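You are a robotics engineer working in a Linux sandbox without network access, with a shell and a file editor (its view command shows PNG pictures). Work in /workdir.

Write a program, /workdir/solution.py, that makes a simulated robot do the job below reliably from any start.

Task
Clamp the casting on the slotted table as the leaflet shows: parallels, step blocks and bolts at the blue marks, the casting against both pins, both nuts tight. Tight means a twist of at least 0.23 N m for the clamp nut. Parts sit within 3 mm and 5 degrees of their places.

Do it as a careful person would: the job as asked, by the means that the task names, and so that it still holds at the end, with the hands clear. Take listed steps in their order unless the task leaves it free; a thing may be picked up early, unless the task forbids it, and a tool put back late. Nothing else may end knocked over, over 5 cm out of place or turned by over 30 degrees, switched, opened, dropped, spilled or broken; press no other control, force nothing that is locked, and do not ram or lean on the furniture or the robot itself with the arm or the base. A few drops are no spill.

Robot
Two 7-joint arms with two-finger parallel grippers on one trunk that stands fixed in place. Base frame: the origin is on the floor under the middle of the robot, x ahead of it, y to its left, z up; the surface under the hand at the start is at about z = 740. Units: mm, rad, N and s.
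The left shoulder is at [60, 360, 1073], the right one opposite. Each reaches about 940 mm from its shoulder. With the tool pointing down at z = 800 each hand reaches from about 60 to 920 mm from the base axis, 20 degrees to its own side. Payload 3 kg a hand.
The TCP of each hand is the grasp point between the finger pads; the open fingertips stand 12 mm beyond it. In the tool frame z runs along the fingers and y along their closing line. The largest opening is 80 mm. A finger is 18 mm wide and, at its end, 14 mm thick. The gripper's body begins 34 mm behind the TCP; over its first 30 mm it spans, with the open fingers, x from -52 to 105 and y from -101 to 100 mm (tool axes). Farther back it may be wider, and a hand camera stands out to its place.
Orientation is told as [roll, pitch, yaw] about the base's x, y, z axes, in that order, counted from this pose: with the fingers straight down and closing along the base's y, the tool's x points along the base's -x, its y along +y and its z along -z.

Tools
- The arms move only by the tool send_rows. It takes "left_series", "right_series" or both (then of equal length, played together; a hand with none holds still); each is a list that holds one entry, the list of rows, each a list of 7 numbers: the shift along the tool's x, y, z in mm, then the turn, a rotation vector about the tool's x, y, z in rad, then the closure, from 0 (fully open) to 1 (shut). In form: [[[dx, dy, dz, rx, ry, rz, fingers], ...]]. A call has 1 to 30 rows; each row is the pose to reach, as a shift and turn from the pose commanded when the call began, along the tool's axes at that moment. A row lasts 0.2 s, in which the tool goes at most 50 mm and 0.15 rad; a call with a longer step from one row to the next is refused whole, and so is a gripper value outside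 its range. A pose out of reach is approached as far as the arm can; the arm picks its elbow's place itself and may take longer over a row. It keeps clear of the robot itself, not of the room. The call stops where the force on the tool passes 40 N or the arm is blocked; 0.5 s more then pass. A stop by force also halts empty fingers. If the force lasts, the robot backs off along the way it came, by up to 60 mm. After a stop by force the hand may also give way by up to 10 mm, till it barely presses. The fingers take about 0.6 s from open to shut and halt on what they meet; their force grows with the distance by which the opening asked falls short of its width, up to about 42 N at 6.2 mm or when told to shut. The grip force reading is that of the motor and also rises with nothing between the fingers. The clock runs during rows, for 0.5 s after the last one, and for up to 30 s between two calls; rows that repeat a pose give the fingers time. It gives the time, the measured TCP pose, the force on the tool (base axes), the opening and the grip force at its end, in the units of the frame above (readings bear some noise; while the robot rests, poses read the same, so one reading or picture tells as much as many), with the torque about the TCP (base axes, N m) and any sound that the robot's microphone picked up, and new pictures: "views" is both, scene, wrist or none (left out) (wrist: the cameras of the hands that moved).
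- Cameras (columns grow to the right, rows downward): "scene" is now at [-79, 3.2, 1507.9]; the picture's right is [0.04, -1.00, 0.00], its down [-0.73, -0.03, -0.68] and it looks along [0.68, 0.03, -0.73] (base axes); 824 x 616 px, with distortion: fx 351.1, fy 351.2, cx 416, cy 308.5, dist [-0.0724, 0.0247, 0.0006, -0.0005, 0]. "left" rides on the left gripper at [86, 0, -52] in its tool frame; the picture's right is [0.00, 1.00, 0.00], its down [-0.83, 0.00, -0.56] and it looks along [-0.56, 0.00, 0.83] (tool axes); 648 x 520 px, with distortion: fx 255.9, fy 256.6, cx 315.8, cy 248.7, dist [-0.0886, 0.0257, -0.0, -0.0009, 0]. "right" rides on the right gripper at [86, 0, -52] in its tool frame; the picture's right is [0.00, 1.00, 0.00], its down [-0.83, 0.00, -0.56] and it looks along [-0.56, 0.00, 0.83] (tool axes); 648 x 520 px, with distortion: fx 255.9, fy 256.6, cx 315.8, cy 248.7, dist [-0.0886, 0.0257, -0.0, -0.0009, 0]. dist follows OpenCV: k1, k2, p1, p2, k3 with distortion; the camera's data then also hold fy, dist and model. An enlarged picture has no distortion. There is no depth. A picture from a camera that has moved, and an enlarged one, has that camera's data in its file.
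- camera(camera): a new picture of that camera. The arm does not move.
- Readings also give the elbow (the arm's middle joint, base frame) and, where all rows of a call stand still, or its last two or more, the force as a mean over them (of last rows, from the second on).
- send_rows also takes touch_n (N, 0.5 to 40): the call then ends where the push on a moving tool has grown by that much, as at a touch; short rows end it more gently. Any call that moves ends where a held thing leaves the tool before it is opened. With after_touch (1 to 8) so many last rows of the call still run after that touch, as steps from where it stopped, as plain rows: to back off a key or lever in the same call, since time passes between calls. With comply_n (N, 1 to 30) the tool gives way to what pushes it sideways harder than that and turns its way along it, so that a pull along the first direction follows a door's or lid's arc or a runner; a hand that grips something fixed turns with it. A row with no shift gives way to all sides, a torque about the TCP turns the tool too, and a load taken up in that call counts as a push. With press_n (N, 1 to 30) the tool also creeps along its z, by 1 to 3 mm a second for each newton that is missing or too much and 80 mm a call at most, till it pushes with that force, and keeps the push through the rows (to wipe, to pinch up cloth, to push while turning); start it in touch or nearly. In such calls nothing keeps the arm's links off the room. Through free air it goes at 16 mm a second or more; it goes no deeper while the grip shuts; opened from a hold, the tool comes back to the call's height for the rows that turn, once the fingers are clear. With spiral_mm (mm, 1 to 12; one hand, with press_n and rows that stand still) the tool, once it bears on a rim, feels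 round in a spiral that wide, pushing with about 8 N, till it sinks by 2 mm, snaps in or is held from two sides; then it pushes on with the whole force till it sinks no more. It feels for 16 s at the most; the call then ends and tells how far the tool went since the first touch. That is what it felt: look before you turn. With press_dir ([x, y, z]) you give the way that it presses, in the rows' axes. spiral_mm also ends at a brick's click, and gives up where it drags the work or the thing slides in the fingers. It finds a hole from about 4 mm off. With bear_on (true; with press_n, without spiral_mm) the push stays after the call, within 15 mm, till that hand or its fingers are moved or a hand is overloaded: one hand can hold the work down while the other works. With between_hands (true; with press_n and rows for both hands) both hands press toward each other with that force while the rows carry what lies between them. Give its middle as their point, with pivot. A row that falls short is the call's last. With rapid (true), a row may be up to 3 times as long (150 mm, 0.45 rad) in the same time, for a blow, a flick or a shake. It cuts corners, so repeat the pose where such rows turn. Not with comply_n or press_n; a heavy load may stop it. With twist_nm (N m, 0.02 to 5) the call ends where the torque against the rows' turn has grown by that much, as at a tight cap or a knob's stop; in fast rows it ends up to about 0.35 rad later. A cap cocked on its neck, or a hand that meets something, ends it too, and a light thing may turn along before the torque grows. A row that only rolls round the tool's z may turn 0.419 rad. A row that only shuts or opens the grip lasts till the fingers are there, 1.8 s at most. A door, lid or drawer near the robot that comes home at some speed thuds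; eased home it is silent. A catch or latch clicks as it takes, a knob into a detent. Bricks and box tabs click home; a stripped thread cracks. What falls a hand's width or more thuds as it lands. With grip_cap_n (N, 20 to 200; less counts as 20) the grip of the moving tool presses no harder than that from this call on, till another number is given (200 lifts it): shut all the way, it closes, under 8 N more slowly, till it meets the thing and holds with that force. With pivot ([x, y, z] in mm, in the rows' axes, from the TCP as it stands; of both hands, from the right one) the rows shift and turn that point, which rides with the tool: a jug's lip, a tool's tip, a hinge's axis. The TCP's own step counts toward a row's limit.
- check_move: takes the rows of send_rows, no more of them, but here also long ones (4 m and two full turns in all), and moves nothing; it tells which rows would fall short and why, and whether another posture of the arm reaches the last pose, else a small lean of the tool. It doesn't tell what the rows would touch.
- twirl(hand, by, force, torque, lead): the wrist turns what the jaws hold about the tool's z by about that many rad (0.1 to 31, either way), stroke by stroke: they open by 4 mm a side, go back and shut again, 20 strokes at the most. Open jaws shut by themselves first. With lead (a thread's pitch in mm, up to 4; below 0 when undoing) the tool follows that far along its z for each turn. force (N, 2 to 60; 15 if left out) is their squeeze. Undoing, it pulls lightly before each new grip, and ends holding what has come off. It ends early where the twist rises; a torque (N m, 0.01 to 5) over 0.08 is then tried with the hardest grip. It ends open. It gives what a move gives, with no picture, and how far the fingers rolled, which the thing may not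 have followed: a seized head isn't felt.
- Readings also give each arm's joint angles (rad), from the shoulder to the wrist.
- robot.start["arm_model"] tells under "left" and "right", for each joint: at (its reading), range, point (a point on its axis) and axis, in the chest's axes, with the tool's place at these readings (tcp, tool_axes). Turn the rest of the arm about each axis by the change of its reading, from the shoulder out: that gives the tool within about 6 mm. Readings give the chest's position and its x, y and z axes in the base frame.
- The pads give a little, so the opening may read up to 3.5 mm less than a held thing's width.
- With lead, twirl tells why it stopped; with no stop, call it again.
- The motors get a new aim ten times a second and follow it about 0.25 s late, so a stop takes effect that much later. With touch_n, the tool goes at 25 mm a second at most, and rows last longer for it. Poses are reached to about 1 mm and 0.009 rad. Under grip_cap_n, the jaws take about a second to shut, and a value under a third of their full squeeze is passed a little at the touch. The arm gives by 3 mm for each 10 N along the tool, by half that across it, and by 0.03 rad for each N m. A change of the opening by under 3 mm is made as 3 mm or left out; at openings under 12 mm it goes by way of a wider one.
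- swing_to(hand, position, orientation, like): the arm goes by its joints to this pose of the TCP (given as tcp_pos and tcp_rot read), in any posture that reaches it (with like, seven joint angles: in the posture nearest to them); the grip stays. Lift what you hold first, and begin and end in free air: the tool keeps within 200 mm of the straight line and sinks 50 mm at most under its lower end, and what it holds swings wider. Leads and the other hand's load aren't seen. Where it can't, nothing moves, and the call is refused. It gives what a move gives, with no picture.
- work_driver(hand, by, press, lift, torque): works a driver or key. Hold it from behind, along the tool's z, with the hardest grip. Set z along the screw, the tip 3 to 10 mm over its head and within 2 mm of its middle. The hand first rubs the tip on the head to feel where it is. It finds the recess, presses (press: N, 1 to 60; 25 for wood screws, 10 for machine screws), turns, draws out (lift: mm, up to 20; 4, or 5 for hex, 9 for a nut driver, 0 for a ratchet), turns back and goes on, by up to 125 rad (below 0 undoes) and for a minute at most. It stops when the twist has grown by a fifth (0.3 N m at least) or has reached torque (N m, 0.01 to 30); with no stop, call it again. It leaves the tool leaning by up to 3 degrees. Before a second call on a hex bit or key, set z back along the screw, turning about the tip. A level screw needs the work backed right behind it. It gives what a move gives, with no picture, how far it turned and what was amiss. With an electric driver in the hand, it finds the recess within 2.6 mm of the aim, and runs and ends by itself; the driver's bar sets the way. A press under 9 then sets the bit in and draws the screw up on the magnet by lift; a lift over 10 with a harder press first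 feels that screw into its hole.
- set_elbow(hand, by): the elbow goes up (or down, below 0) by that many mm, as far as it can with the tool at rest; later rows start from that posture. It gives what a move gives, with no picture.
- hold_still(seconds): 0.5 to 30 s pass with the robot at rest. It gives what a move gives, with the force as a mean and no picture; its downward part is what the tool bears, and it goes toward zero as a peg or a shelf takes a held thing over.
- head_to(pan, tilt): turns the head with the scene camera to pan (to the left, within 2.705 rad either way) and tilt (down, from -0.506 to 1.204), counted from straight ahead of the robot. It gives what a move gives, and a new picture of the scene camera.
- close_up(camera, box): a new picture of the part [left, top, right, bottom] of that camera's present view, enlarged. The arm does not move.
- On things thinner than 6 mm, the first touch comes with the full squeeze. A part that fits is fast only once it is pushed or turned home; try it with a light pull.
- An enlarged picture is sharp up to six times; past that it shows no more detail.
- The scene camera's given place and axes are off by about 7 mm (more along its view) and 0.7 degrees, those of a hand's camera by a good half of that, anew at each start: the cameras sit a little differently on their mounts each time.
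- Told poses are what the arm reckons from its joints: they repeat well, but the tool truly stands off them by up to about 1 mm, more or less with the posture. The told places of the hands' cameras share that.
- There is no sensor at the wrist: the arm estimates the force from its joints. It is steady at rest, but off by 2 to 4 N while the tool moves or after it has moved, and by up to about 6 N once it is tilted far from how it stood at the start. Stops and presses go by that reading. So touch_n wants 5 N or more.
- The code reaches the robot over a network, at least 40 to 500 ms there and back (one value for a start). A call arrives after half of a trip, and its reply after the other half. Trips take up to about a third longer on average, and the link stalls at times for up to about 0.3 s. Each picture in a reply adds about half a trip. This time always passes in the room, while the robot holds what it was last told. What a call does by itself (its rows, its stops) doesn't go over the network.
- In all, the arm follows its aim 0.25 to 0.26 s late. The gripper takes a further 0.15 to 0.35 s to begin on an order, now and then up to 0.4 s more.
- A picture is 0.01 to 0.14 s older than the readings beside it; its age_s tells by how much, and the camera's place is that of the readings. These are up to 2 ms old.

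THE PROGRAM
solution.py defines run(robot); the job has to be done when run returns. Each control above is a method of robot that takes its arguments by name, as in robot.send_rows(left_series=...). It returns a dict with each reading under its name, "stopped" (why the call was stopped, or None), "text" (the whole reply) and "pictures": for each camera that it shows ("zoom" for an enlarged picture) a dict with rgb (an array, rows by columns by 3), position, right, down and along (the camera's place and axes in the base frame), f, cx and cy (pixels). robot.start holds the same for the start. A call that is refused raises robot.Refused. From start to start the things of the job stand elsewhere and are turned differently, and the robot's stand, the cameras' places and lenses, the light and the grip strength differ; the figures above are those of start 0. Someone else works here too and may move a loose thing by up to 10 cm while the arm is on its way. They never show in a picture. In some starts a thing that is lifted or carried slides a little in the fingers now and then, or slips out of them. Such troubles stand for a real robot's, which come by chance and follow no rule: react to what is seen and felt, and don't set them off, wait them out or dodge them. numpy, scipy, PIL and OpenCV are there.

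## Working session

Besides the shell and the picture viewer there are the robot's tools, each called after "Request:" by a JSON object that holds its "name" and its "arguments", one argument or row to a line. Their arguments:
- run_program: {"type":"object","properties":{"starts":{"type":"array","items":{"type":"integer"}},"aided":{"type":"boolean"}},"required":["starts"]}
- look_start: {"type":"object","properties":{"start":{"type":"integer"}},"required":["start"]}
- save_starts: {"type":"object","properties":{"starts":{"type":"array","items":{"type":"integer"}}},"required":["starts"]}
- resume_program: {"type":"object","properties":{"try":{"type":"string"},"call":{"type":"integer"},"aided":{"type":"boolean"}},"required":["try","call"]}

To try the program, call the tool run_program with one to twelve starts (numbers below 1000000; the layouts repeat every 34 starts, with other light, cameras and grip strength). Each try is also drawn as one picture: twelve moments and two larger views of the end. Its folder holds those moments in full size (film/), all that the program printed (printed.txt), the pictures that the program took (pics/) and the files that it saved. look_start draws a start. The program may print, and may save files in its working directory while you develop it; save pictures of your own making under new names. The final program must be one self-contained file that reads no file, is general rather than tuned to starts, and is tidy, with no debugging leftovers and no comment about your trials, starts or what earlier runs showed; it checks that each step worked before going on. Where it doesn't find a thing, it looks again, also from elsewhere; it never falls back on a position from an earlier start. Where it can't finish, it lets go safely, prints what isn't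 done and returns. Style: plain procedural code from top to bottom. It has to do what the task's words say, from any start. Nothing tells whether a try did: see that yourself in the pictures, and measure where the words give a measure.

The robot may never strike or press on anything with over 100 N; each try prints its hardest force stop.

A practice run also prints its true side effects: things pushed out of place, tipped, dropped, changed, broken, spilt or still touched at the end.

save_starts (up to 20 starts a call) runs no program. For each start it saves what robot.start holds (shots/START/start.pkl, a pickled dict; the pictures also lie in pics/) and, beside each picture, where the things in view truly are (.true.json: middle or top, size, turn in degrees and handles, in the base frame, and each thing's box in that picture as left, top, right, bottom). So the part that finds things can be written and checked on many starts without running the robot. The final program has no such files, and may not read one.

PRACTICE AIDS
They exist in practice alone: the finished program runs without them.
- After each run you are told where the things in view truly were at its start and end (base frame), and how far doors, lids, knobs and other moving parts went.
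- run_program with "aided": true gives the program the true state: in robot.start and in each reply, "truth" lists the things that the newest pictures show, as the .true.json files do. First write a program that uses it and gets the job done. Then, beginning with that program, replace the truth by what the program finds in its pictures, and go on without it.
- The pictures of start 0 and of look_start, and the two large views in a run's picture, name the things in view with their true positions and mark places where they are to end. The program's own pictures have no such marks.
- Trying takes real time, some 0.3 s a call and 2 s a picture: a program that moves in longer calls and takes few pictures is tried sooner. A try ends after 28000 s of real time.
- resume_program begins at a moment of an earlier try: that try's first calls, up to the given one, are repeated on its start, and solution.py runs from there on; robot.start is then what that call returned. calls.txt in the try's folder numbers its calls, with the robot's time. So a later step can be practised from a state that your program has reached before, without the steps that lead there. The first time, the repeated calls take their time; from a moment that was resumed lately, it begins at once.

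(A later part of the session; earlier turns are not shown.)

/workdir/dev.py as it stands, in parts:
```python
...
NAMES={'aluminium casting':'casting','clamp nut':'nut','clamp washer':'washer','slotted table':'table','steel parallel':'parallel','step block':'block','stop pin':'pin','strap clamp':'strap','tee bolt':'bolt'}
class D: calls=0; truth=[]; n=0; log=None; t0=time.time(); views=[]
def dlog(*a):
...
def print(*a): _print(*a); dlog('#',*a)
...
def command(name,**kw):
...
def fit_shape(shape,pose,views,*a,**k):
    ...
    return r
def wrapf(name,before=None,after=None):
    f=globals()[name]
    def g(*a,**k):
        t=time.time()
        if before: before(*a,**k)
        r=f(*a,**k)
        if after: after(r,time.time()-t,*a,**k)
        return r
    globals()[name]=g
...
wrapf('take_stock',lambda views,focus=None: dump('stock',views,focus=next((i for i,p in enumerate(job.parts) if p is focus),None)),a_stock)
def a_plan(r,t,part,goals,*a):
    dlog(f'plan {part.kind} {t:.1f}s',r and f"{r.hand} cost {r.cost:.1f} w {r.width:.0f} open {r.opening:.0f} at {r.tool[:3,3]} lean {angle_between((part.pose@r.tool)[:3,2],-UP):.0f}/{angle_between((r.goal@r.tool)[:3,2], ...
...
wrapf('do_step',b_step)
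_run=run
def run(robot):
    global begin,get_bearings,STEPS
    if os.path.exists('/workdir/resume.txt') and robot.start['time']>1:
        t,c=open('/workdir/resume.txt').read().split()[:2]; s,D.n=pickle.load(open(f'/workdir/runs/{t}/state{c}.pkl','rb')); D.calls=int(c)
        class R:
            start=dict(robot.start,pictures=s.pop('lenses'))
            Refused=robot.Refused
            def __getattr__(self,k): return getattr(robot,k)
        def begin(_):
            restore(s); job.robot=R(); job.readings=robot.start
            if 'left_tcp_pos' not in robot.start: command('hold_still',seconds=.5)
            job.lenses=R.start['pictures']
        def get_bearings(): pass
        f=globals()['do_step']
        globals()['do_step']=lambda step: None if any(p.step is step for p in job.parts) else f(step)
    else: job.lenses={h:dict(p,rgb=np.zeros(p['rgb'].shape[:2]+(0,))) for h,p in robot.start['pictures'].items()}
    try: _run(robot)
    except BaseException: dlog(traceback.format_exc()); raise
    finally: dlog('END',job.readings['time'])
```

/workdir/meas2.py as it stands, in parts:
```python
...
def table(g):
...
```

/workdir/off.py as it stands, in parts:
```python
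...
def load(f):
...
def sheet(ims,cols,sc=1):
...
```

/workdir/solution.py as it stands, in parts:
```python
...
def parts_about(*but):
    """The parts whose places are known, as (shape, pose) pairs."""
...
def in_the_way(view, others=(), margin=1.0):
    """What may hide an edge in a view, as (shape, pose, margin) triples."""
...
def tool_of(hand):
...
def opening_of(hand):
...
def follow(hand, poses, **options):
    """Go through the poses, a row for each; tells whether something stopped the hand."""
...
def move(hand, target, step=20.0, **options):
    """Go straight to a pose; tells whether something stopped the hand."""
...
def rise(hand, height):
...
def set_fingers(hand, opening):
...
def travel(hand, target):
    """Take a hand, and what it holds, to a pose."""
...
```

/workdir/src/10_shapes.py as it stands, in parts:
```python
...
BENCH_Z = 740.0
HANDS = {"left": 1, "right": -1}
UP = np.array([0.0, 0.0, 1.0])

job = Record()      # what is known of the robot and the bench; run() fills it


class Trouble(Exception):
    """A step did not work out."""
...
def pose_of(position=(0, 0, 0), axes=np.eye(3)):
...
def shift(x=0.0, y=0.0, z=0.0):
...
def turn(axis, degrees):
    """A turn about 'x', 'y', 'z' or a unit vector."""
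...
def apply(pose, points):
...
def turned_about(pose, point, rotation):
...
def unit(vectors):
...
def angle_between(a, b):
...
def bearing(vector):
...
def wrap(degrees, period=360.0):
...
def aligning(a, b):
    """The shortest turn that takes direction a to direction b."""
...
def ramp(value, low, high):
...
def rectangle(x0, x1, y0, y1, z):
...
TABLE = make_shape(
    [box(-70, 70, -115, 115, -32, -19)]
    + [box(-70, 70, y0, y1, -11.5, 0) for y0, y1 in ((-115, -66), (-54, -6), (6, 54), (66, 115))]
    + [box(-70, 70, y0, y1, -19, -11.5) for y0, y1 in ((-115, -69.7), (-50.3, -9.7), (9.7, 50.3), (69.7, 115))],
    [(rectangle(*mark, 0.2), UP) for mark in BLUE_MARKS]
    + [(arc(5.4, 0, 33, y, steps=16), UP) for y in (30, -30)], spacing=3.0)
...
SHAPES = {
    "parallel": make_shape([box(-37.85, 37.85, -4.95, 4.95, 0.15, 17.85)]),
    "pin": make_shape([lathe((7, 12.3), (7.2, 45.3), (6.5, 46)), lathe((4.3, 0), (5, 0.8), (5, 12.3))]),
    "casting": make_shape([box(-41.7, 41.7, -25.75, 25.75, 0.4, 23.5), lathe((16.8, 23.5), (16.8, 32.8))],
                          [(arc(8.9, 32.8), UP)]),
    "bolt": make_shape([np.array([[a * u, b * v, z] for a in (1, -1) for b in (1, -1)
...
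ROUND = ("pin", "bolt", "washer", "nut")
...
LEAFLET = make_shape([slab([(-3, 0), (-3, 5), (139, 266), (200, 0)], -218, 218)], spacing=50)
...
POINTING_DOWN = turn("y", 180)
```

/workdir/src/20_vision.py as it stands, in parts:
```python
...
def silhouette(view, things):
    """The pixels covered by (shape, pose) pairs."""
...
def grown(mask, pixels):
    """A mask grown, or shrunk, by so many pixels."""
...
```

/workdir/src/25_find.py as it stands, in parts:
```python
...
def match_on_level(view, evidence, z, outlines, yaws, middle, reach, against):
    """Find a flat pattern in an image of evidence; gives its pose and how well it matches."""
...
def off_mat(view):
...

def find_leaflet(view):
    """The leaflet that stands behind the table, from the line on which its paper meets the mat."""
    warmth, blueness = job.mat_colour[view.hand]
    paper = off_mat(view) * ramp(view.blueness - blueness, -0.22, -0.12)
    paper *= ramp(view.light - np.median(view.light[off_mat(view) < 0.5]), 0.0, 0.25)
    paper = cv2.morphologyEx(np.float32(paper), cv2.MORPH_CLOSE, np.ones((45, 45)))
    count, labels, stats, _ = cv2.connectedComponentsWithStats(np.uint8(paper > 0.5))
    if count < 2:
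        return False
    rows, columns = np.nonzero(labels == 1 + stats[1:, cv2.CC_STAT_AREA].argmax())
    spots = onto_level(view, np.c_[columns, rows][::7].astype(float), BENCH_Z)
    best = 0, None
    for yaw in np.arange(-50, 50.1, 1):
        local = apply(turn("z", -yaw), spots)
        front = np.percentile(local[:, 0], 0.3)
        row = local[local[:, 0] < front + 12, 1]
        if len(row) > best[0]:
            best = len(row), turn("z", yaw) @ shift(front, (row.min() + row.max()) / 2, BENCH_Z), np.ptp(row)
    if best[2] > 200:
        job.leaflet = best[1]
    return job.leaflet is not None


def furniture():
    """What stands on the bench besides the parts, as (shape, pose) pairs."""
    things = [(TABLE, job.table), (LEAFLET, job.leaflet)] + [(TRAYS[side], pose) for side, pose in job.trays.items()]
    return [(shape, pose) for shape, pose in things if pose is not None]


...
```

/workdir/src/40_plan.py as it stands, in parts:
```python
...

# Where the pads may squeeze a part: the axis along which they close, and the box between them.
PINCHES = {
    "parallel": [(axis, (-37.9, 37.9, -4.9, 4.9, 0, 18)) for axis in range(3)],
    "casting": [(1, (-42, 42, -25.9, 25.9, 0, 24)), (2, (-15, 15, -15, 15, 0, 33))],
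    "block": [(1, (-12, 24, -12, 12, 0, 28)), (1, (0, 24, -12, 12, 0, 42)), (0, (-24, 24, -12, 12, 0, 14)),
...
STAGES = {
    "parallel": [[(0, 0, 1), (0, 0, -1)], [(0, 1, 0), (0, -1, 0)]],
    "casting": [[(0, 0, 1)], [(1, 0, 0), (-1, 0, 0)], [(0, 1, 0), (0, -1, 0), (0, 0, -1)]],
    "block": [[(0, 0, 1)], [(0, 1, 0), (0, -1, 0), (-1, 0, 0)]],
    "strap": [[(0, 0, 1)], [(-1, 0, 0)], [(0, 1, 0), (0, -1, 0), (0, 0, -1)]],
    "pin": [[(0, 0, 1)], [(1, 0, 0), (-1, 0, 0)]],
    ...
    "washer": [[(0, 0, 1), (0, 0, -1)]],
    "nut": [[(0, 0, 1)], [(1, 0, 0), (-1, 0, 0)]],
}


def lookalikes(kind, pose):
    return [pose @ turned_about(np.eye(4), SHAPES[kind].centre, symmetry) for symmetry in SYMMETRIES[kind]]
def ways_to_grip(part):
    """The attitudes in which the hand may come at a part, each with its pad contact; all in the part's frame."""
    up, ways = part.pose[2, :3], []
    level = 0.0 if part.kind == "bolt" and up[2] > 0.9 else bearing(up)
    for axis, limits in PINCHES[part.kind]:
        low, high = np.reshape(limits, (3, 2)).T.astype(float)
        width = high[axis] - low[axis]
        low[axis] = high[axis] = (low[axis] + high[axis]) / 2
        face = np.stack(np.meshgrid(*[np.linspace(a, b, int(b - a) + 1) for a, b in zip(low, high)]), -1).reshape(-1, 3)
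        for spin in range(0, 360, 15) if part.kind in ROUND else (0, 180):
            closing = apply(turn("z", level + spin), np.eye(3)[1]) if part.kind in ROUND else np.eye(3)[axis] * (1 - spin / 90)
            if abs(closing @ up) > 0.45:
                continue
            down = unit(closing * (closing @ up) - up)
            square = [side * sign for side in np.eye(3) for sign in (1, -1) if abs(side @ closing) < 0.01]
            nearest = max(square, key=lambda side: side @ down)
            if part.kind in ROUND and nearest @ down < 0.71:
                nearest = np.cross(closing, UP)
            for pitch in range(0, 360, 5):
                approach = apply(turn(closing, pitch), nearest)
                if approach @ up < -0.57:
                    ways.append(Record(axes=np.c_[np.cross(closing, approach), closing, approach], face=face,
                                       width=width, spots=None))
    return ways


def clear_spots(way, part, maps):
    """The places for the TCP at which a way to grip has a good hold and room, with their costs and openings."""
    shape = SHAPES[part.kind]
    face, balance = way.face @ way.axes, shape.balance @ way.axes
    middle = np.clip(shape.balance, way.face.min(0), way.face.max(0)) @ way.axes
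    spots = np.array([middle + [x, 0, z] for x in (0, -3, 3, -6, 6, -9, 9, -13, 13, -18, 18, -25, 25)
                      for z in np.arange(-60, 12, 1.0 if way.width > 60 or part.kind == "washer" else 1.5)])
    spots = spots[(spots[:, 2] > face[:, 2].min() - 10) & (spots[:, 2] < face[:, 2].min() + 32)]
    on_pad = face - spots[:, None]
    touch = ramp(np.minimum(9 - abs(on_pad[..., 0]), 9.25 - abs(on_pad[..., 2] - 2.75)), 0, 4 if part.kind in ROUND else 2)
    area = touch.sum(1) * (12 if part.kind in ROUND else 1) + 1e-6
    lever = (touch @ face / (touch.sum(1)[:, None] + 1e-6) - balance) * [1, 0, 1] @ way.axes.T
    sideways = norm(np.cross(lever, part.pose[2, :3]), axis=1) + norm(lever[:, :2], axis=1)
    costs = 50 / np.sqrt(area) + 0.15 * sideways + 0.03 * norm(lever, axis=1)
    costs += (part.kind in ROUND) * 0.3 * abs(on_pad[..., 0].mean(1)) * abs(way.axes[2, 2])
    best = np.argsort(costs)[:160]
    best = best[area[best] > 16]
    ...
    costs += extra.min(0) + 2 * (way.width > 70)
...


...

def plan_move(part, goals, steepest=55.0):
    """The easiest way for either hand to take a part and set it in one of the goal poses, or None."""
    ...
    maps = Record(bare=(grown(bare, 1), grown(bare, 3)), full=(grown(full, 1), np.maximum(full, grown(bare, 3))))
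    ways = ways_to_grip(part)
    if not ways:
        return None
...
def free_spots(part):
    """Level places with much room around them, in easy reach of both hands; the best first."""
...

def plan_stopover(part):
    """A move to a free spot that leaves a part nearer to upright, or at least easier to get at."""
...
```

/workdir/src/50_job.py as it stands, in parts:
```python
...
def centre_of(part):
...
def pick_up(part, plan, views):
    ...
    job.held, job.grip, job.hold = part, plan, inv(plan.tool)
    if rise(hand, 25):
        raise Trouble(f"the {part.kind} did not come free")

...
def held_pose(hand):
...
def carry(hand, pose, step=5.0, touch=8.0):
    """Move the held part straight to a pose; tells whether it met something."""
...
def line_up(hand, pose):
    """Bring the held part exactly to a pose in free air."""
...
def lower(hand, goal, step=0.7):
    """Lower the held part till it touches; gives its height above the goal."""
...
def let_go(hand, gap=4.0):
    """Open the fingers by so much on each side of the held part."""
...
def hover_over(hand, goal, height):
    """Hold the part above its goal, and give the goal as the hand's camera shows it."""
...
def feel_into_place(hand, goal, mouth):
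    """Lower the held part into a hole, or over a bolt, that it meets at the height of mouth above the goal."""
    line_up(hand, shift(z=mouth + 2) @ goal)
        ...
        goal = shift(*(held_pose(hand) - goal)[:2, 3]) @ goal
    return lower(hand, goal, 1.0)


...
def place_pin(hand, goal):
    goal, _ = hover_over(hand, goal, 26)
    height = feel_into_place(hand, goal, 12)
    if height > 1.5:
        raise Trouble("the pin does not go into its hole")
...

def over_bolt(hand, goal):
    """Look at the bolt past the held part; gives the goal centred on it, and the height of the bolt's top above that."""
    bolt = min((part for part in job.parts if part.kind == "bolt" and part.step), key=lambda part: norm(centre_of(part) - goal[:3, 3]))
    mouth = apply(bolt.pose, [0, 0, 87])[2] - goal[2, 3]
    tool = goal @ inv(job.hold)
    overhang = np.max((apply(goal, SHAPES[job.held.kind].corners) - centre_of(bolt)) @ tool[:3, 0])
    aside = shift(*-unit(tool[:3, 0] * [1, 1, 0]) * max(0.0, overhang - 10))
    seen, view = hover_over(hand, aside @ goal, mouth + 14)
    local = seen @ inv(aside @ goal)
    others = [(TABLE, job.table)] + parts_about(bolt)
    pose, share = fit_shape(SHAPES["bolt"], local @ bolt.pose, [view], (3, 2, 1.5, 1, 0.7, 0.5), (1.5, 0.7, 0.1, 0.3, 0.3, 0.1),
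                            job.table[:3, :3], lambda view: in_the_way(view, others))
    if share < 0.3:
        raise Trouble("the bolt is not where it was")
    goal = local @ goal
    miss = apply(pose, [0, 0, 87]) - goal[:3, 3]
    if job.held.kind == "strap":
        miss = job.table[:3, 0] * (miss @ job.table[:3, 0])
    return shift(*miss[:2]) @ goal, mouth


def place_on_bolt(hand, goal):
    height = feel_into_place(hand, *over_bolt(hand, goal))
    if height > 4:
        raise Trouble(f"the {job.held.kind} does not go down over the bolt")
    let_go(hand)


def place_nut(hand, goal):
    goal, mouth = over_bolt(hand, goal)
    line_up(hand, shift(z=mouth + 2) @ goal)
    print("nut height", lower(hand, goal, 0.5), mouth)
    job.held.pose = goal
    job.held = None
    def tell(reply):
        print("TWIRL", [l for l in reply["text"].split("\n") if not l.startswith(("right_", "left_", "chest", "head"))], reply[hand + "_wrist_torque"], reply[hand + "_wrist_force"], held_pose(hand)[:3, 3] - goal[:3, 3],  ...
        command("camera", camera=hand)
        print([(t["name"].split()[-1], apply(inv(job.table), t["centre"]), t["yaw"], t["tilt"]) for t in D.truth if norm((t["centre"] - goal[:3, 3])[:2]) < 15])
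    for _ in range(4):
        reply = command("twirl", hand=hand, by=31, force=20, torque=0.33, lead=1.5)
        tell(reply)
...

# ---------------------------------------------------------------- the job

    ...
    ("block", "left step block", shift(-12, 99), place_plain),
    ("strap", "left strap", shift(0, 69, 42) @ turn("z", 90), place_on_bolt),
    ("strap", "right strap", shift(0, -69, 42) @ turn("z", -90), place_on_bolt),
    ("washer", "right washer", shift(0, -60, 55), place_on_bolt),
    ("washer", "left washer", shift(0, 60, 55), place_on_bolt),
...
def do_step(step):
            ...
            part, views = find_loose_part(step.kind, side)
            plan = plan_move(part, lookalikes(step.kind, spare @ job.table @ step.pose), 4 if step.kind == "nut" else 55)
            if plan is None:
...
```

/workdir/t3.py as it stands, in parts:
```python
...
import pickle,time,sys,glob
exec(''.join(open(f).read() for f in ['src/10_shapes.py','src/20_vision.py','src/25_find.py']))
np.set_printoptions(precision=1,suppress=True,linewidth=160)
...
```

View /workdir/m.png

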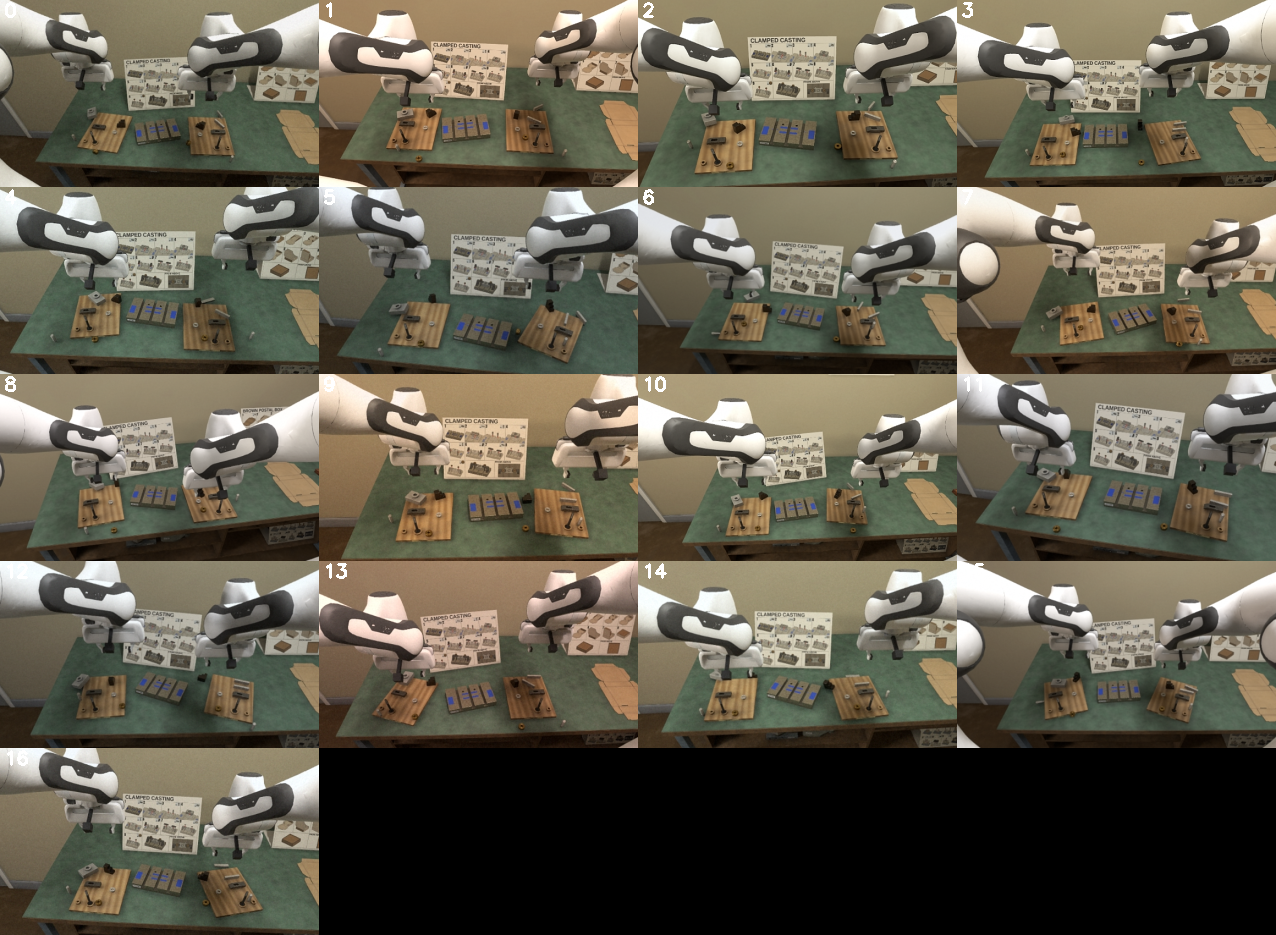

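```bash
cd /workdir; python3 - <<'E'
import re
p='src/25_find.py'; s=open(p).read()
a=s.index('def find_leaflet'); b=s.index('def furniture')
s=s[:a]+'''def find_leaflet(view):
    """The leaflet that stands behind the table, from the line on which its paper meets the mat."""
    paper = off_mat(view) * ramp(view.blueness - job.mat_colour[view.hand][1], -0.22, -0.12)
    leaflet, score = match_on_level(view, paper, BENCH_Z, [rectangle(0, 30, -218, 218, 0)], np.arange(-45, 45.1, 2),
                                    job.table[:3, 3] + [230, 0, 0], 130, 0.7)
    if score > 0.4:
        job.leaflet = leaflet


'''+s[b:]
open(p,'w').write(s)
E
cat > t9.py <<'E'
from off import *
ims=[]
for f in sorted(glob.glob('runs/*/d*_leaflet.pkl')):
    d,V=load(f); t=time.time(); job.leaflet=None
    view=V[0]
    paper = off_mat(view) * ramp(view.blueness - job.mat_colour[view.hand][1], -0.22, -0.12)
    l,sc=match_on_level(view, paper, BENCH_Z, [rectangle(0, 30, -218, 218, 0)], np.arange(-45, 45.1, 2),job.table[:3, 3] + [230, 0, 0], 130, 0.7)
    print(f,sc,l[:3,3]-job.table[:3,3],bearing(l[:3,0]),time.time()-t)
    im=view.rgb[...,::-1].copy(); m=silhouette(view,[(LEAFLET,l)]); im[(m>0)&(grown(m,-2)==0)]=(0,0,255); im[...,0]=np.maximum(im[...,0]*.5,paper*255)
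    ims.append(im[::-1,::-1])
sheet(ims,4,.5)
E
python3 t9.py
```

```text
runs/008_start0/d010_leaflet.pkl 0.6223634481430054 [218. -16. -32.] 9.0 0.17165064811706543
runs/015_start0/d010_leaflet.pkl 0.6215771436691284 [216.   -14.   -31.75] 9.0 0.1662898063659668
runs/015_start14/d010_leaflet.pkl 0.6109073758125305 [216.     8.   -32.04] -5.0 0.16638922691345215
runs/015_start5/d010_leaflet.pkl 0.6131144762039185 [266.    -2.   -32.01] 1.0 0.16115379333496094
```

View /workdir/m.png

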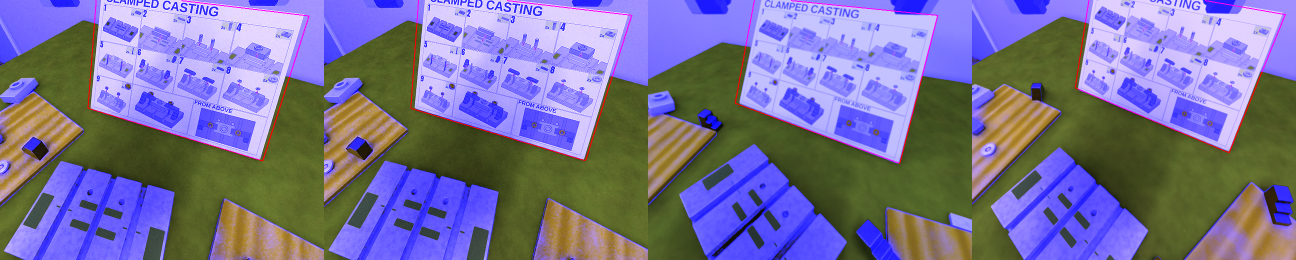

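```bash
cd /workdir; python3 - <<'E'
p='src/40_plan.py'; s=open(p).read()
def rep(a,b,n=1):
    global s
    assert s.count(a)>=1,a
    s=s.replace(a,b) if n==0 else s.replace(a,b,n)
rep('''# Where the pads may squeeze a part: the axis along which they close, and the box between them.''',
'''# Where the pads may squeeze a part: the axis along which they close, and the box between them.
# A box without length stands for a cylinder, which may be taken from any side.''')
rep('''(2, (-15, 15, -15, 15, 0, 33))],''','''(2, (-15, 15, -15, 15, 0, 33)), (1, (0, 0, -16.8, 16.8, 24, 33))],''')
rep('''    "nut": [[(0, 0, 1)], [(1, 0, 0), (-1, 0, 0)]],
}
''','''    "nut": [[(0, 0, 1)], [(1, 0, 0), (-1, 0, 0)]],
}
# From how steep a tilt a part settles by itself onto the side that it is put down on.
SETTLING = {"parallel": 12, "casting": 12, "block": 15, "strap": 12, "pin": 0, "bolt": 0, "washer": 30, "nut": 28}
''')
rep('''        width = high[axis] - low[axis]
''','''        width, cylinder = high[axis] - low[axis], low[0] == high[0]
''')
rep('''for spin in range(0, 360, 15) if part.kind in ROUND else (0, 180):
            closing = apply(turn("z", level + spin), np.eye(3)[1]) if part.kind in ROUND else np.eye(3)[axis] * (1 - spin / 90)''',
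'''for spin in range(0, 360, 15) if cylinder else (0, 180):
            closing = apply(turn("z", level + spin), np.eye(3)[1]) if cylinder else np.eye(3)[axis] * (1 - spin / 90)''')
rep('''if part.kind in ROUND and nearest @ down < 0.71:''','''if cylinder and nearest @ down < 0.71:''')
rep('''width=width, spots=None))''','''width=width, cylinder=cylinder, spots=None))''')
rep('''0, 4 if part.kind in ROUND else 2)''','''0, 4 if way.cylinder else 2)''')
rep('''(12 if part.kind in ROUND else 1)''','''(12 if way.cylinder else 1)''')
rep('''costs += (part.kind in ROUND) * 0.3''','''costs += way.cylinder * 0.3''')
rep('''def plan_move(part, goals, steepest=55.0):''','''def plan_move(part, goals, final=False):''')
rep('''    ways = ways_to_grip(part)
''','''    ways = [way for way in ways_to_grip(part) if not (final and way.cylinder and part.kind == "casting")]
    steepest = 4 if final and part.kind == "nut" else 55
''')
a=s.index('def plan_stopover')
s=s[:a]+'''def poses_on(spot, kind, up, yaws):
    """Poses in which a part rests on a spot, with one of its directions up."""
    shape = SHAPES[kind]
    attitude = turn("x", 180) if up[2] < -0.999 else aligning(up, UP)
    resting = shift(z=-apply(attitude, shape.corners - shape.centre)[:, 2].min()) @ attitude @ shift(*-shape.centre)
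    return [shift(*spot) @ turn("z", yaw) @ resting for yaw in yaws]


def plan_stopover(part):
    """A move to a free spot that leaves a part nearer to upright, or at least turned and easier to get at."""
    now, spots = part.pose[2, :3], free_spots(part)
    for ups in STAGES[part.kind] + [[now]]:
        if part.kind in ROUND and ups[0][2] == 0:
            ups = apply(turn("z", bearing(now)), ups)
        gaps = angle_between(np.array(ups), now)
        tilts = {0, SETTLING[part.kind] * (gaps.min() > 45)}
        for spot in spots:
            offers = []
            for tilt in tilts:
                goals = [goal for up in np.array(ups, float)
                         for goal in poses_on(spot, part.kind, apply(turn(unit(np.cross(up, now)), tilt), up), range(0, 360, 15))]
                if gaps.min() < 20 and ups[0][2] < 1:
                    goals = [goal for goal in goals if abs(bearing((goal @ inv(part.pose))[:3, 0]) - 90) < 45]
                plan = plan_move(part, goals)
                if plan:
                    offers.append((plan.cost + tilt / 6, plan))
            if offers:
                return min(offers, key=lambda offer: offer[0])[1]
    raise Trouble(f"no way to get hold of the {part.kind}")
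'''
open(p,'w').write(s)

p='src/50_job.py'; s=open(p).read()
rep('''4 if step.kind == "nut" else 55)''','''final=True)''')
rep('''    if rise(hand, 25):
        raise Trouble(f"the {part.kind} did not come free")''','''    if move(hand, shift(z=25) @ tool_of(hand), 3.0, touch_n=15):
        let_go(hand)
        raise Trouble(f"the {part.kind} did not come free")''')
rep('''    """Lower the held part into a hole, or over a bolt, that it meets at the height of mouth above the goal."""''',
'''    """Start the held part into a hole, or over a bolt, that it meets at the height of mouth above the goal."""''')
rep('''    return lower(hand, goal, 1.0)
''','''    return goal
''')
rep('''    height = feel_into_place(hand, goal, 12)
    if height > 1.5:''','''    if lower(hand, feel_into_place(hand, goal, 12), 1.0) > 1.5:''')
a=s.index('def over_bolt'); b=s.index('# ---------------------------------------------------------------- the job')
s=s[:a]+'''def over_bolt(hand, goal):
    """Look at the bolt past the held part; gives the goal as seen, and the way from there to the bolt's top."""
    bolt = min((part for part in job.parts if part.kind == "bolt" and part.step), key=lambda part: norm(centre_of(part) - goal[:3, 3]))
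    mouth = apply(bolt.pose, [0, 0, 87])[2] - goal[2, 3]
    tool = goal @ inv(job.hold)
    overhang = np.max((apply(goal, SHAPES[job.held.kind].corners) - centre_of(bolt)) @ tool[:3, 0])
    aside = shift(*-unit(tool[:3, 0] * [1, 1, 0]) * max(0.0, overhang - 10))
    seen, view = hover_over(hand, aside @ goal, mouth + 14)
    local = seen @ inv(aside @ goal)
    others = [(TABLE, job.table)] + parts_about(bolt)
    pose, share = fit_shape(SHAPES["bolt"], local @ bolt.pose, [view], (3, 2, 1.5, 1, 0.7, 0.5), (1.5, 0.7, 0.1, 0.3, 0.3, 0.1),
                            job.table[:3, :3], lambda view: in_the_way(view, others))
    if share < 0.3:
        raise Trouble("the bolt is not where it was")
    goal = local @ goal
    return goal, np.r_[(apply(pose, [0, 0, 87]) - goal[:3, 3])[:2], mouth]


def place_strap(hand, goal):
    goal, top = over_bolt(hand, goal)
    forward = job.table[:3, 0]
    if lower(hand, feel_into_place(hand, shift(*forward * (top @ forward)) @ goal, top[2]), 1.0) > 2.5:
        raise Trouble("the strap does not go down over the bolt")
    let_go(hand)


def place_washer(hand, goal):
    """The fingertips reach below the washer, so it is let go before they touch the strap."""
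    goal, top = over_bolt(hand, goal)
    goal = feel_into_place(hand, shift(*top[:2]) @ goal, top[2])
    if carry(hand, shift(z=3.5) @ goal, 1.0, 6.0) and held_pose(hand)[2, 3] > goal[2, 3] + 6:
        raise Trouble("the washer does not go down over the bolt")
    let_go(hand)


def start_thread(hand):
    """Turn the nut back a little on its bolt, then forward, and try it with a light pull."""
    start, axis = tool_of(hand), held_pose(hand)[:3, 3]
    follow(hand, [turned_about(start, axis, turn("z", angle)) for angle in range(6, 61, 6)])
    stuck = follow(hand, [shift(z=-PITCH * angle / 360) @ turned_about(start, axis, turn("z", 60 - angle))
                          for angle in range(6, 181, 6)], twist_nm=0.3)
    start = tool_of(hand)
    if not move(hand, shift(z=7) @ start, 0.5, touch_n=7):
        raise Trouble("the nut has not caught the thread")
    print("pull", stuck, tool_of(hand)[:3, 3] - start[:3, 3], job.readings[hand + "_wrist_force"])
    move(hand, start)


def centre_on(hand, point):
    """Bring the open hand upright to a point, without rolling it."""
    tool = tool_of(hand)
    move(hand, pose_of(point, (aligning(tool[:3, 2], -UP) @ tool)[:3, :3]))


def is_tight(hand):
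    """Whether the nut between the fingers stands the twist that a tight one has to."""
    set_fingers(hand, 0)
    start = tool_of(hand)
    tight = follow(hand, [start @ turn("z", 0.5 * row) for row in range(1, 31)], twist_nm=TWIST)
    set_fingers(hand, 38)
    return tight


def place_nut(hand, goal):
    goal, top = over_bolt(hand, goal)
    line_up(hand, shift(*top + 2 * UP) @ goal)
    height = lower(hand, shift(*top[:2]) @ goal, 0.5)
    if abs(height - top[2] + 0.8) > 2.5:
        raise Trouble("the nut does not meet the bolt's top")
    start_thread(hand)
    grip = goal[:3, 3] + [0, 0, 16]
    nut = job.held
    let_go(hand)
    nut.pose = goal
    rolled = 0.0
    while rolled < 55:
        centre_on(hand, grip + UP * max(0.0, height - PITCH * (rolled + 3) / (2 * np.pi)))
        reply = command("twirl", hand=hand, by=5.2, force=20, torque=TWIST, lead=PITCH)
        rolled += reply["fingers rolled"]
        job.closure[hand] = 1 - opening_of(hand) / 80
        tell(hand, grip)
        if reply["stopped"]:
            centre_on(hand, grip)
            print("tight", is_tight(hand), rolled)
            tell(hand, grip)
            break


'''+s[b:]
rep('''turn("z", 90), place_on_bolt)''','''turn("z", 90), place_strap)''')
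rep('''turn("z", -90), place_on_bolt)''','''turn("z", -90), place_strap)''')
rep('''55), place_on_bolt)''','''55), place_washer)''',0)
open(p,'w').write(s)
p='src/10_shapes.py'; s=open(p).read()
rep('''import re
''','')
rep('''UP = np.array([0.0, 0.0, 1.0])
''','''UP = np.array([0.0, 0.0, 1.0])
PITCH = 1.5         # of the bolts' thread
TWIST = 0.35        # N m; a nut has to stand 0.23
''')
open(p,'w').write(s)
p='dev.py'; s=open(p).read()
rep('''_run=run
''','''def tell(hand,grip):
    r=job.readings; t=tool_of(hand); command('camera',camera=hand)
    dlog('  twirl',r.get('fingers rolled'),r.get('strokes'),'tq',r[hand+'_wrist_torque'][2],'f',r[hand+'_wrist_force'],'off',t[:3,3]-grip,'yaw %.1f'%bearing(t[:3,0]),
         *[f"{NAMES[u['name']]}{apply(inv(job.table),u['centre'])}{wrap(u['yaw']-bearing(job.table[:3,0])+90,360 if 'nut' in u['name'] else 90):.0f}" for u in D.truth if norm((u['centre']-grip)[:2])<15 and 'washer' not in u['name']])
_run=run
''')
rep('''    try: _run(robot)
''','''    try:
        _run(robot)
        if 'experiment' in globals(): experiment()
''')
rep('''dlog('END',job.readings['time'])''','''dlog('END',job.readings['time'],'cpu',time.process_time(),'MB',__import__('resource').getrusage(0).ru_maxrss//1024)''')
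open(p,'w').write(s)
E
cat > exp.py <<'E'
def experiment():
    nuts=[p for p in job.parts if p.kind=='nut' and p.step]
    if not nuts: return
    p=nuts[-1]; grip=p.pose[:3,3]+[0,0,16]; hand=job.working
    set_fingers(hand,40); travel(hand,shift(*grip+[0,0,40])@turn('z',bearing(grip-job.shoulders[hand]))@POINTING_DOWN); centre_on(hand,grip)
    start=tool_of(hand)
    for a in (2,4,6,8):
        follow(hand,[start@turn('z',a)]*3); tell(hand,grip)
    set_fingers(hand,0); start=tool_of(hand); tell(hand,grip)
    for a in np.arange(0.5,14,1):
        follow(hand,[start@turn('z',a)]*3); tell(hand,grip)
    set_fingers(hand,40); tell(hand,grip); rise(hand,60)
E
cat src/*.py dev.py exp.py > solution.py; python3 -c "import solution"; cat > lg.sh <<'E'
#!/bin/bash
sed 's/^\[\([0-9]*\) [0-9]*s\]/\1/' /workdir/runs/$1/dev.txt | cut -c1-${2:-170} | grep -v measure_table
E
chmod +x lg.sh
```

```text
(no output)
```

Request:
{"name": "run_program", "arguments": {
  "starts": [5,14,8,15],
  "aided": true
}}

```text
start 5: the program crashed; ended at 96 s after 51 calls; force stops 0; side effects: none; picture: runs/016_start5/film.png
truly, at the start (base frame, mm): slotted table middle [621.0, 74.0, 756.0], turned -100.0 degrees; aluminium casting middle [717.0, 494.0, 765.0], turned -91.0 degrees; stop pin middle [451.0, 472.0, 763.0], turned 45.0 degrees; tee bolt middle [550.0, 388.0, 796.0], turned -89.0 degrees; steel parallel middle [754.0, -375.0, 761.0], turned -159.0 degrees; step block middle [811.0, 354.0, 768.0], turned 128.0 degrees; strap clamp middle [654.0, 410.0, 766.0], turned -89.0 degrees; clamp washer middle [636.0, 309.0, 762.0], turned -89.0 degrees; stop pin middle [579.0, -271.0, 775.0], turned -142.0 degrees; tee bolt middle [564.0, -216.0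, 796.0], turned -115.0 degrees; steel parallel middle [734.0, -302.0, 761.0], turned 163.0 degrees; step block middle [809.0, -233.0, 773.0], turned -69.0 degrees; strap clamp middle [651.0, -277.0, 766.0], turned -115.0 degrees; clamp washer middle [675.0, -178.0, 762.0], turned -115.0 degrees; clamp nut middle [519.0, 325.0, 760.0], turned -11.0 degrees; clamp nut middle [637.0, -79.0, 754.0], turned 158.0 degrees
truly, at the end (base frame, mm): slotted table middle [621.0, 74.0, 756.0], turned -100.0 degrees; aluminium casting middle [717.0, 494.0, 765.0], turned -91.0 degrees; stop pin middle [451.0, 472.0, 763.0], turned 45.0 degrees; tee bolt middle [550.0, 388.0, 796.0], turned -89.0 degrees; steel parallel middle [754.0, -375.0, 761.0], turned -159.0 degrees; step block middle [811.0, 354.0, 768.0], turned 128.0 degrees; strap clamp middle [654.0, 410.0, 766.0], turned -89.0 degrees; clamp washer middle [636.0, 309.0, 762.0], turned -89.0 degrees; stop pin middle [579.0, -271.0, 775.0], turned -142.0 degrees; tee bolt middle [564.0, -216.0, 796.0], turned -115.0 degrees; steel parallel middle [734.0, -302.0, 761.0], turned 163.0 degrees; step block middle [809.0, -233.0, 773.0], turned -69.0 degrees; strap clamp middle [651.0, -277.0, 766.0], turned -115.0 degrees; clamp washer middle [675.0, -178.0, 762.0], turned -115.0 degrees; clamp nut middle [519.0, 325.0, 760.0], turned -11.0 degrees; clamp nut middle [637.0, -79.0, 754.0], turned 158.0 degrees
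Traceback (most recent call last):
  File "solution.py", line 1728, in run
    _run(robot)
    ~~~~^^^^^^^
  File "solution.py", line 1623, in run
    do_step(step)
    ~~~~~~~^^^^^^
  File "solution.py", line 1684, in g
    r=f(*a,**k)
  File "solution.py", line 1590, in do_step
    plan = plan_move(part, lookalikes(step.kind, spare @ job.table @ step.pose), final=True)
  File "solution.py", line 1685, in g
    if after: after(r,time.time()-t,*a,**k)
              ~~~~~^^^^^^^^^^^^^^^^^^^^^^^^
TypeError: a_plan() got an unexpected keyword argument 'final'

start 14: the program crashed; ended at 89 s after 51 calls; force stops 0; side effects: none; picture: runs/016_start14/film.png
truly, at the start (base frame, mm): slotted table middle [738.0, -19.0, 756.0], turned -114.0 degrees; aluminium casting middle [885.0, 382.0, 764.0], turned 62.0 degrees; stop pin middle [616.0, 403.0, 763.0], turned -27.0 degrees; tee bolt middle [620.0, 306.0, 796.0], turned -90.0 degrees; steel parallel middle [852.0, -338.0, 745.0], turned -89.0 degrees; step block middle [877.0, 202.0, 761.0], turned -2.0 degrees; strap clamp middle [725.0, 327.0, 766.0], turned -90.0 degrees; clamp washer middle [705.0, 227.0, 762.0], turned -90.0 degrees; stop pin middle [683.0, -470.0, 763.0], turned 154.0 degrees; tee bolt middle [601.0, -356.0, 796.0], turned -86.0 degrees; steel parallel middle [767.0, -364.0, 761.0], turned -86.0 degrees; step block middle [764.0, -194.0, 769.0], turned -33.0 degrees; strap clamp middle [707.0, -369.0, 766.0], turned -86.0 degrees; clamp washer middle [681.0, -270.0, 762.0], turned -86.0 degrees; clamp nut middle [605.0, 252.0, 760.0], turned 36.0 degrees; clamp nut middle [612.0, -303.0, 760.0], turned 15.0 degrees
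truly, at the end (base frame, mm): slotted table middle [738.0, -19.0, 756.0], turned -114.0 degrees; aluminium casting middle [885.0, 382.0, 764.0], turned 62.0 degrees; stop pin middle [616.0, 403.0, 763.0], turned -27.0 degrees; tee bolt middle [620.0, 306.0, 796.0], turned -90.0 degrees; steel parallel middle [852.0, -338.0, 745.0], turned -89.0 degrees; step block middle [877.0, 202.0, 761.0], turned -2.0 degrees; strap clamp middle [725.0, 327.0, 766.0], turned -90.0 degrees; clamp washer middle [705.0, 227.0, 762.0], turned -90.0 degrees; stop pin middle [683.0, -470.0, 763.0], turned 154.0 degrees; tee bolt middle [601.0, -356.0, 796.0], turned -86.0 degrees; steel parallel middle [767.0, -364.0, 761.0], turned -86.0 degrees; step block middle [764.0, -194.0, 769.0], turned -33.0 degrees; strap clamp middle [707.0, -369.0, 766.0], turned -86.0 degrees; clamp washer middle [681.0, -270.0, 762.0], turned -86.0 degrees; clamp nut middle [605.0, 252.0, 760.0], turned 36.0 degrees; clamp nut middle [612.0, -303.0, 760.0], turned 15.0 degrees
Traceback (most recent call last):
  File "solution.py", line 1728, in run
    _run(robot)
    ~~~~^^^^^^^
  File "solution.py", line 1623, in run
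    do_step(step)
    ~~~~~~~^^^^^^
  File "solution.py", line 1684, in g
    r=f(*a,**k)
  File "solution.py", line 1590, in do_step
    plan = plan_move(part, lookalikes(step.kind, spare @ job.table @ step.pose), final=True)
  File "solution.py", line 1685, in g
    if after: after(r,time.time()-t,*a,**k)
              ~~~~~^^^^^^^^^^^^^^^^^^^^^^^^
TypeError: a_plan() got an unexpected keyword argument 'final'

start 8: the program crashed; ended at 89 s after 51 calls; force stops 0; side effects: none; picture: runs/016_start8/film.png
truly, at the start (base frame, mm): slotted table middle [759.0, -84.0, 756.0], turned -106.0 degrees; aluminium casting middle [901.0, 228.0, 767.0], turned -144.0 degrees; stop pin middle [569.0, 249.0, 763.0], turned -121.0 degrees; tee bolt middle [655.0, 217.0, 796.0], turned -85.0 degrees; steel parallel middle [879.0, -424.0, 749.0], turned 158.0 degrees; step block middle [901.0, 113.0, 773.0], turned 90.0 degrees; strap clamp middle [758.0, 247.0, 766.0], turned -85.0 degrees; clamp washer middle [747.0, 145.0, 762.0], turned -85.0 degrees; stop pin middle [676.0, -507.0, 763.0], turned 169.0 degrees; tee bolt middle [599.0, -381.0, 796.0], turned -89.0 degrees; steel parallel middle [799.0, -399.0, 761.0], turned -93.0 degrees; step block middle [743.0, -326.0, 773.0], turned -63.0 degrees; strap clamp middle [705.0, -400.0, 766.0], turned -89.0 degrees; clamp washer middle [683.0, -300.0, 762.0], turned -89.0 degrees; clamp nut middle [566.0, 127.0, 748.0], turned -146.0 degrees; clamp nut middle [622.0, -309.0, 760.0], turned -175.0 degrees
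truly, at the end (base frame, mm): slotted table middle [759.0, -84.0, 756.0], turned -106.0 degrees; aluminium casting middle [901.0, 228.0, 767.0], turned -144.0 degrees; stop pin middle [569.0, 249.0, 763.0], turned -121.0 degrees; tee bolt middle [655.0, 217.0, 796.0], turned -85.0 degrees; steel parallel middle [879.0, -424.0, 749.0], turned 158.0 degrees; step block middle [901.0, 113.0, 773.0], turned 90.0 degrees; strap clamp middle [758.0, 247.0, 766.0], turned -85.0 degrees; clamp washer middle [747.0, 145.0, 762.0], turned -85.0 degrees; stop pin middle [676.0, -507.0, 763.0], turned 169.0 degrees; tee bolt middle [599.0, -381.0, 796.0], turned -89.0 degrees; steel parallel middle [799.0, -399.0, 761.0], turned -93.0 degrees; step block middle [743.0, -326.0, 773.0], turned -63.0 degrees; strap clamp middle [705.0, -400.0, 766.0], turned -89.0 degrees; clamp washer middle [683.0, -300.0, 762.0], turned -89.0 degrees; clamp nut middle [566.0, 127.0, 748.0], turned -146.0 degrees; clamp nut middle [622.0, -309.0, 760.0], turned -175.0 degrees
Traceback (most recent call last):
  File "solution.py", line 1728, in run
    _run(robot)
    ~~~~^^^^^^^
  File "solution.py", line 1623, in run
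    do_step(step)
    ~~~~~~~^^^^^^
  File "solution.py", line 1684, in g
    r=f(*a,**k)
  File "solution.py", line 1590, in do_step
    plan = plan_move(part, lookalikes(step.kind, spare @ job.table @ step.pose), final=True)
  File "solution.py", line 1685, in g
    if after: after(r,time.time()-t,*a,**k)
              ~~~~~^^^^^^^^^^^^^^^^^^^^^^^^
TypeError: a_plan() got an unexpected keyword argument 'final'

start 15: the program crashed; ended at 91 s after 51 calls; force stops 0; side effects: none; picture: runs/016_start15/film.png
truly, at the start (base frame, mm): slotted table middle [683.0, 16.0, 756.0], turned -85.0 degrees; aluminium casting middle [741.0, 365.0, 768.0], turned -92.0 degrees; stop pin middle [607.0, 444.0, 747.0], turned 13.0 degrees; tee bolt middle [550.0, 314.0, 796.0], turned -73.0 degrees; steel parallel middle [698.0, -400.0, 761.0], turned 55.0 degrees; step block middle [785.0, 270.0, 773.0], turned -116.0 degrees; strap clamp middle [645.0, 363.0, 766.0], turned -73.0 degrees; clamp washer middle [655.0, 261.0, 762.0], turned -73.0 degrees; stop pin middle [550.0, -355.0, 775.0], turned 5.0 degrees; tee bolt middle [539.0, -271.0, 796.0], turned -114.0 degrees; steel parallel middle [674.0, -368.0, 761.0], turned 70.0 degrees; step block middle [715.0, -281.0, 773.0], turned -6.0 degrees; strap clamp middle [628.0, -332.0, 766.0], turned -114.0 degrees; clamp washer middle [649.0, -232.0, 762.0], turned -114.0 degrees; clamp nut middle [519.0, 249.0, 754.0], turned 170.0 degrees; clamp nut middle [547.0, -209.0, 760.0], turned 130.0 degrees
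truly, at the end (base frame, mm): slotted table middle [683.0, 16.0, 756.0], turned -85.0 degrees; aluminium casting middle [741.0, 365.0, 768.0], turned -92.0 degrees; stop pin middle [607.0, 444.0, 747.0], turned 13.0 degrees; tee bolt middle [550.0, 314.0, 796.0], turned -73.0 degrees; steel parallel middle [698.0, -400.0, 761.0], turned 55.0 degrees; step block middle [785.0, 270.0, 773.0], turned -116.0 degrees; strap clamp middle [645.0, 363.0, 766.0], turned -73.0 degrees; clamp washer middle [655.0, 261.0, 762.0], turned -73.0 degrees; stop pin middle [550.0, -355.0, 775.0], turned 5.0 degrees; tee bolt middle [539.0, -271.0, 796.0], turned -114.0 degrees; steel parallel middle [674.0, -368.0, 761.0], turned 70.0 degrees; step block middle [715.0, -281.0, 773.0], turned -6.0 degrees; strap clamp middle [628.0, -332.0, 766.0], turned -114.0 degrees; clamp washer middle [649.0, -232.0, 762.0], turned -114.0 degrees; clamp nut middle [519.0, 249.0, 754.0], turned 170.0 degrees; clamp nut middle [547.0, -209.0, 760.0], turned 130.0 degrees
Traceback (most recent call last):
  File "solution.py", line 1728, in run
    _run(robot)
    ~~~~^^^^^^^
  File "solution.py", line 1623, in run
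    do_step(step)
    ~~~~~~~^^^^^^
  File "solution.py", line 1684, in g
    r=f(*a,**k)
  File "solution.py", line 1590, in do_step
    plan = plan_move(part, lookalikes(step.kind, spare @ job.table @ step.pose), final=True)
  File "solution.py", line 1685, in g
    if after: after(r,time.time()-t,*a,**k)
              ~~~~~^^^^^^^^^^^^^^^^^^^^^^^^
TypeError: a_plan() got an unexpected keyword argument 'final'
```

```bash
cd /workdir; python3 - <<'E'
p='dev.py'; s=open(p).read()
s=s.replace("def a_plan(r,t,part,goals,*a):","def a_plan(r,t,part,goals,**k):")
s=s.replace("        if before: before(*a,**k)\n","        if before: safe(before,*a,**k)\n").replace("        if after: after(r,time.time()-t,*a,**k)\n","        if after: safe(after,r,time.time()-t,*a,**k)\n")
s=s.replace("def wrapf(","def safe(f,*a,**k):\n    try: f(*a,**k)\n    except Exception: dlog('HOOK',traceback.format_exc())\ndef wrapf(")
open(p,'w').write(s)
E
cat > t10.py <<'E'
from off import *
within_reach=lambda h,s: True
for f in sys.argv[1:]:
    d,V=load(f); part=job.parts[d['focus']]
    if not part.step:
        t=time.time(); r=plan_stopover(part)
        print(f,part.kind,f"{time.time()-t:.1f}s {r.hand} cost {r.cost:.1f} w {r.width:.0f} open {r.opening:.0f} at {r.tool[:3,3]} lean {angle_between((part.pose@r.tool)[:3,2],-UP):.0f}/{angle_between((r.goal@r.tool)[:3,2],-UP):.0f} tilt {angle_between(r.goal[:3,2],UP):.0f} to {r.goal[:3,3]}")
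E
ls runs/015_start5/d*stock.pkl | tail -9 | head -3; ls runs/015_start14/d*stock.pkl | head -9;  python3 t10.py runs/015_start5/d090_stock.pkl runs/015_start5/d094_stock.pkl runs/015_start14/d040_stock.pkl runs/015_start14/d021_stock.pkl runs/015_start14/d025_stock.pkl runs/015_start0/d086_stock.pkl runs/015_start0/d098_stock.pkl
```

```text
runs/015_start5/d085_stock.pkl
runs/015_start5/d090_stock.pkl
runs/015_start5/d094_stock.pkl
runs/015_start14/d012_stock.pkl
runs/015_start14/d014_stock.pkl
runs/015_start14/d016_stock.pkl
runs/015_start14/d021_stock.pkl
runs/015_start14/d025_stock.pkl
runs/015_start14/d030_stock.pkl
runs/015_start14/d035_stock.pkl
runs/015_start14/d040_stock.pkl
runs/015_start14/d042_stock.pklTraceback (most recent call last):
  File "/workdir/t10.py", line 6, in <module>
    t=time.time(); r=plan_stopover(part)
                     ~~~~~~~~~~~~~^^^^^^
  File "<string>", line 1133, in plan_stopover
  File "<string>", line 1088, in plan_move
  File "<string>", line 898, in within_reach
  File "<string>", line 796, in tool_of
AttributeError: 'types.SimpleNamespace' object has no attribute 'readings'
```

```bash
cd /workdir; sed -i 's/^within_reach=lambda h,s: True/import off; off.within_reach=lambda h,s: True/' t10.py; python3 t10.py runs/015_start5/d090_stock.pkl runs/015_start5/d094_stock.pkl runs/015_start14/d040_stock.pkl runs/015_start14/d021_stock.pkl runs/015_start14/d025_stock.pkl runs/015_start0/d086_stock.pkl runs/015_start0/d098_stock.pkl
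```

```text
runs/015_start5/d090_stock.pkl nut 0.8s right cost 6.6 w 28 open 40 at [ 0.69  1.81 16.54] lean 16/15 tilt 0 to [500.  -90.  739.9]
runs/015_start5/d094_stock.pkl nut 0.8s right cost 9.4 w 28 open 40 at [ 0.16  5.19 12.3 ] lean 30/32 tilt 28 to [496.67 -91.79 745.5 ]
runs/015_start14/d040_stock.pkl casting 0.4s left cost 16.7 w 34 open 46 at [ 0.15 -0.26 41.49] lean 22/30 tilt 0 to [610.   50.  739.6]
runs/015_start14/d021_stock.pkl parallel 0.5s right cost 8.7 w 76 open 80 at [ 0.   -3.95 19.7 ] lean 19/5 tilt 0 to [600.     0.   739.85]
runs/015_start14/d025_stock.pkl parallel 1.4s left cost 20.2 w 76 open 80 at [ 0.   12.31  3.66] lean 50/28 tilt 168 to [601.62  -0.93 758.51]
runs/015_start0/d086_stock.pkl nut 0.7s right cost 11.4 w 28 open 40 at [ 0.14  4.1  20.57] lean 35/20 tilt 0 to [520.  -20.  739.9]
runs/015_start0/d098_stock.pkl nut 0.6s left cost 9.7 w 28 open 40 at [-1.57  1.74 22.59] lean 21/10 tilt 0 to [520.  -20.  739.9]
```

```bash
cd /workdir; cat src/*.py dev.py exp.py > solution.py; python3 -c "import solution"; python3 -m pyflakes solution.py 2>&1 | head
```

```text
python3.13: No module named pyflakes
```

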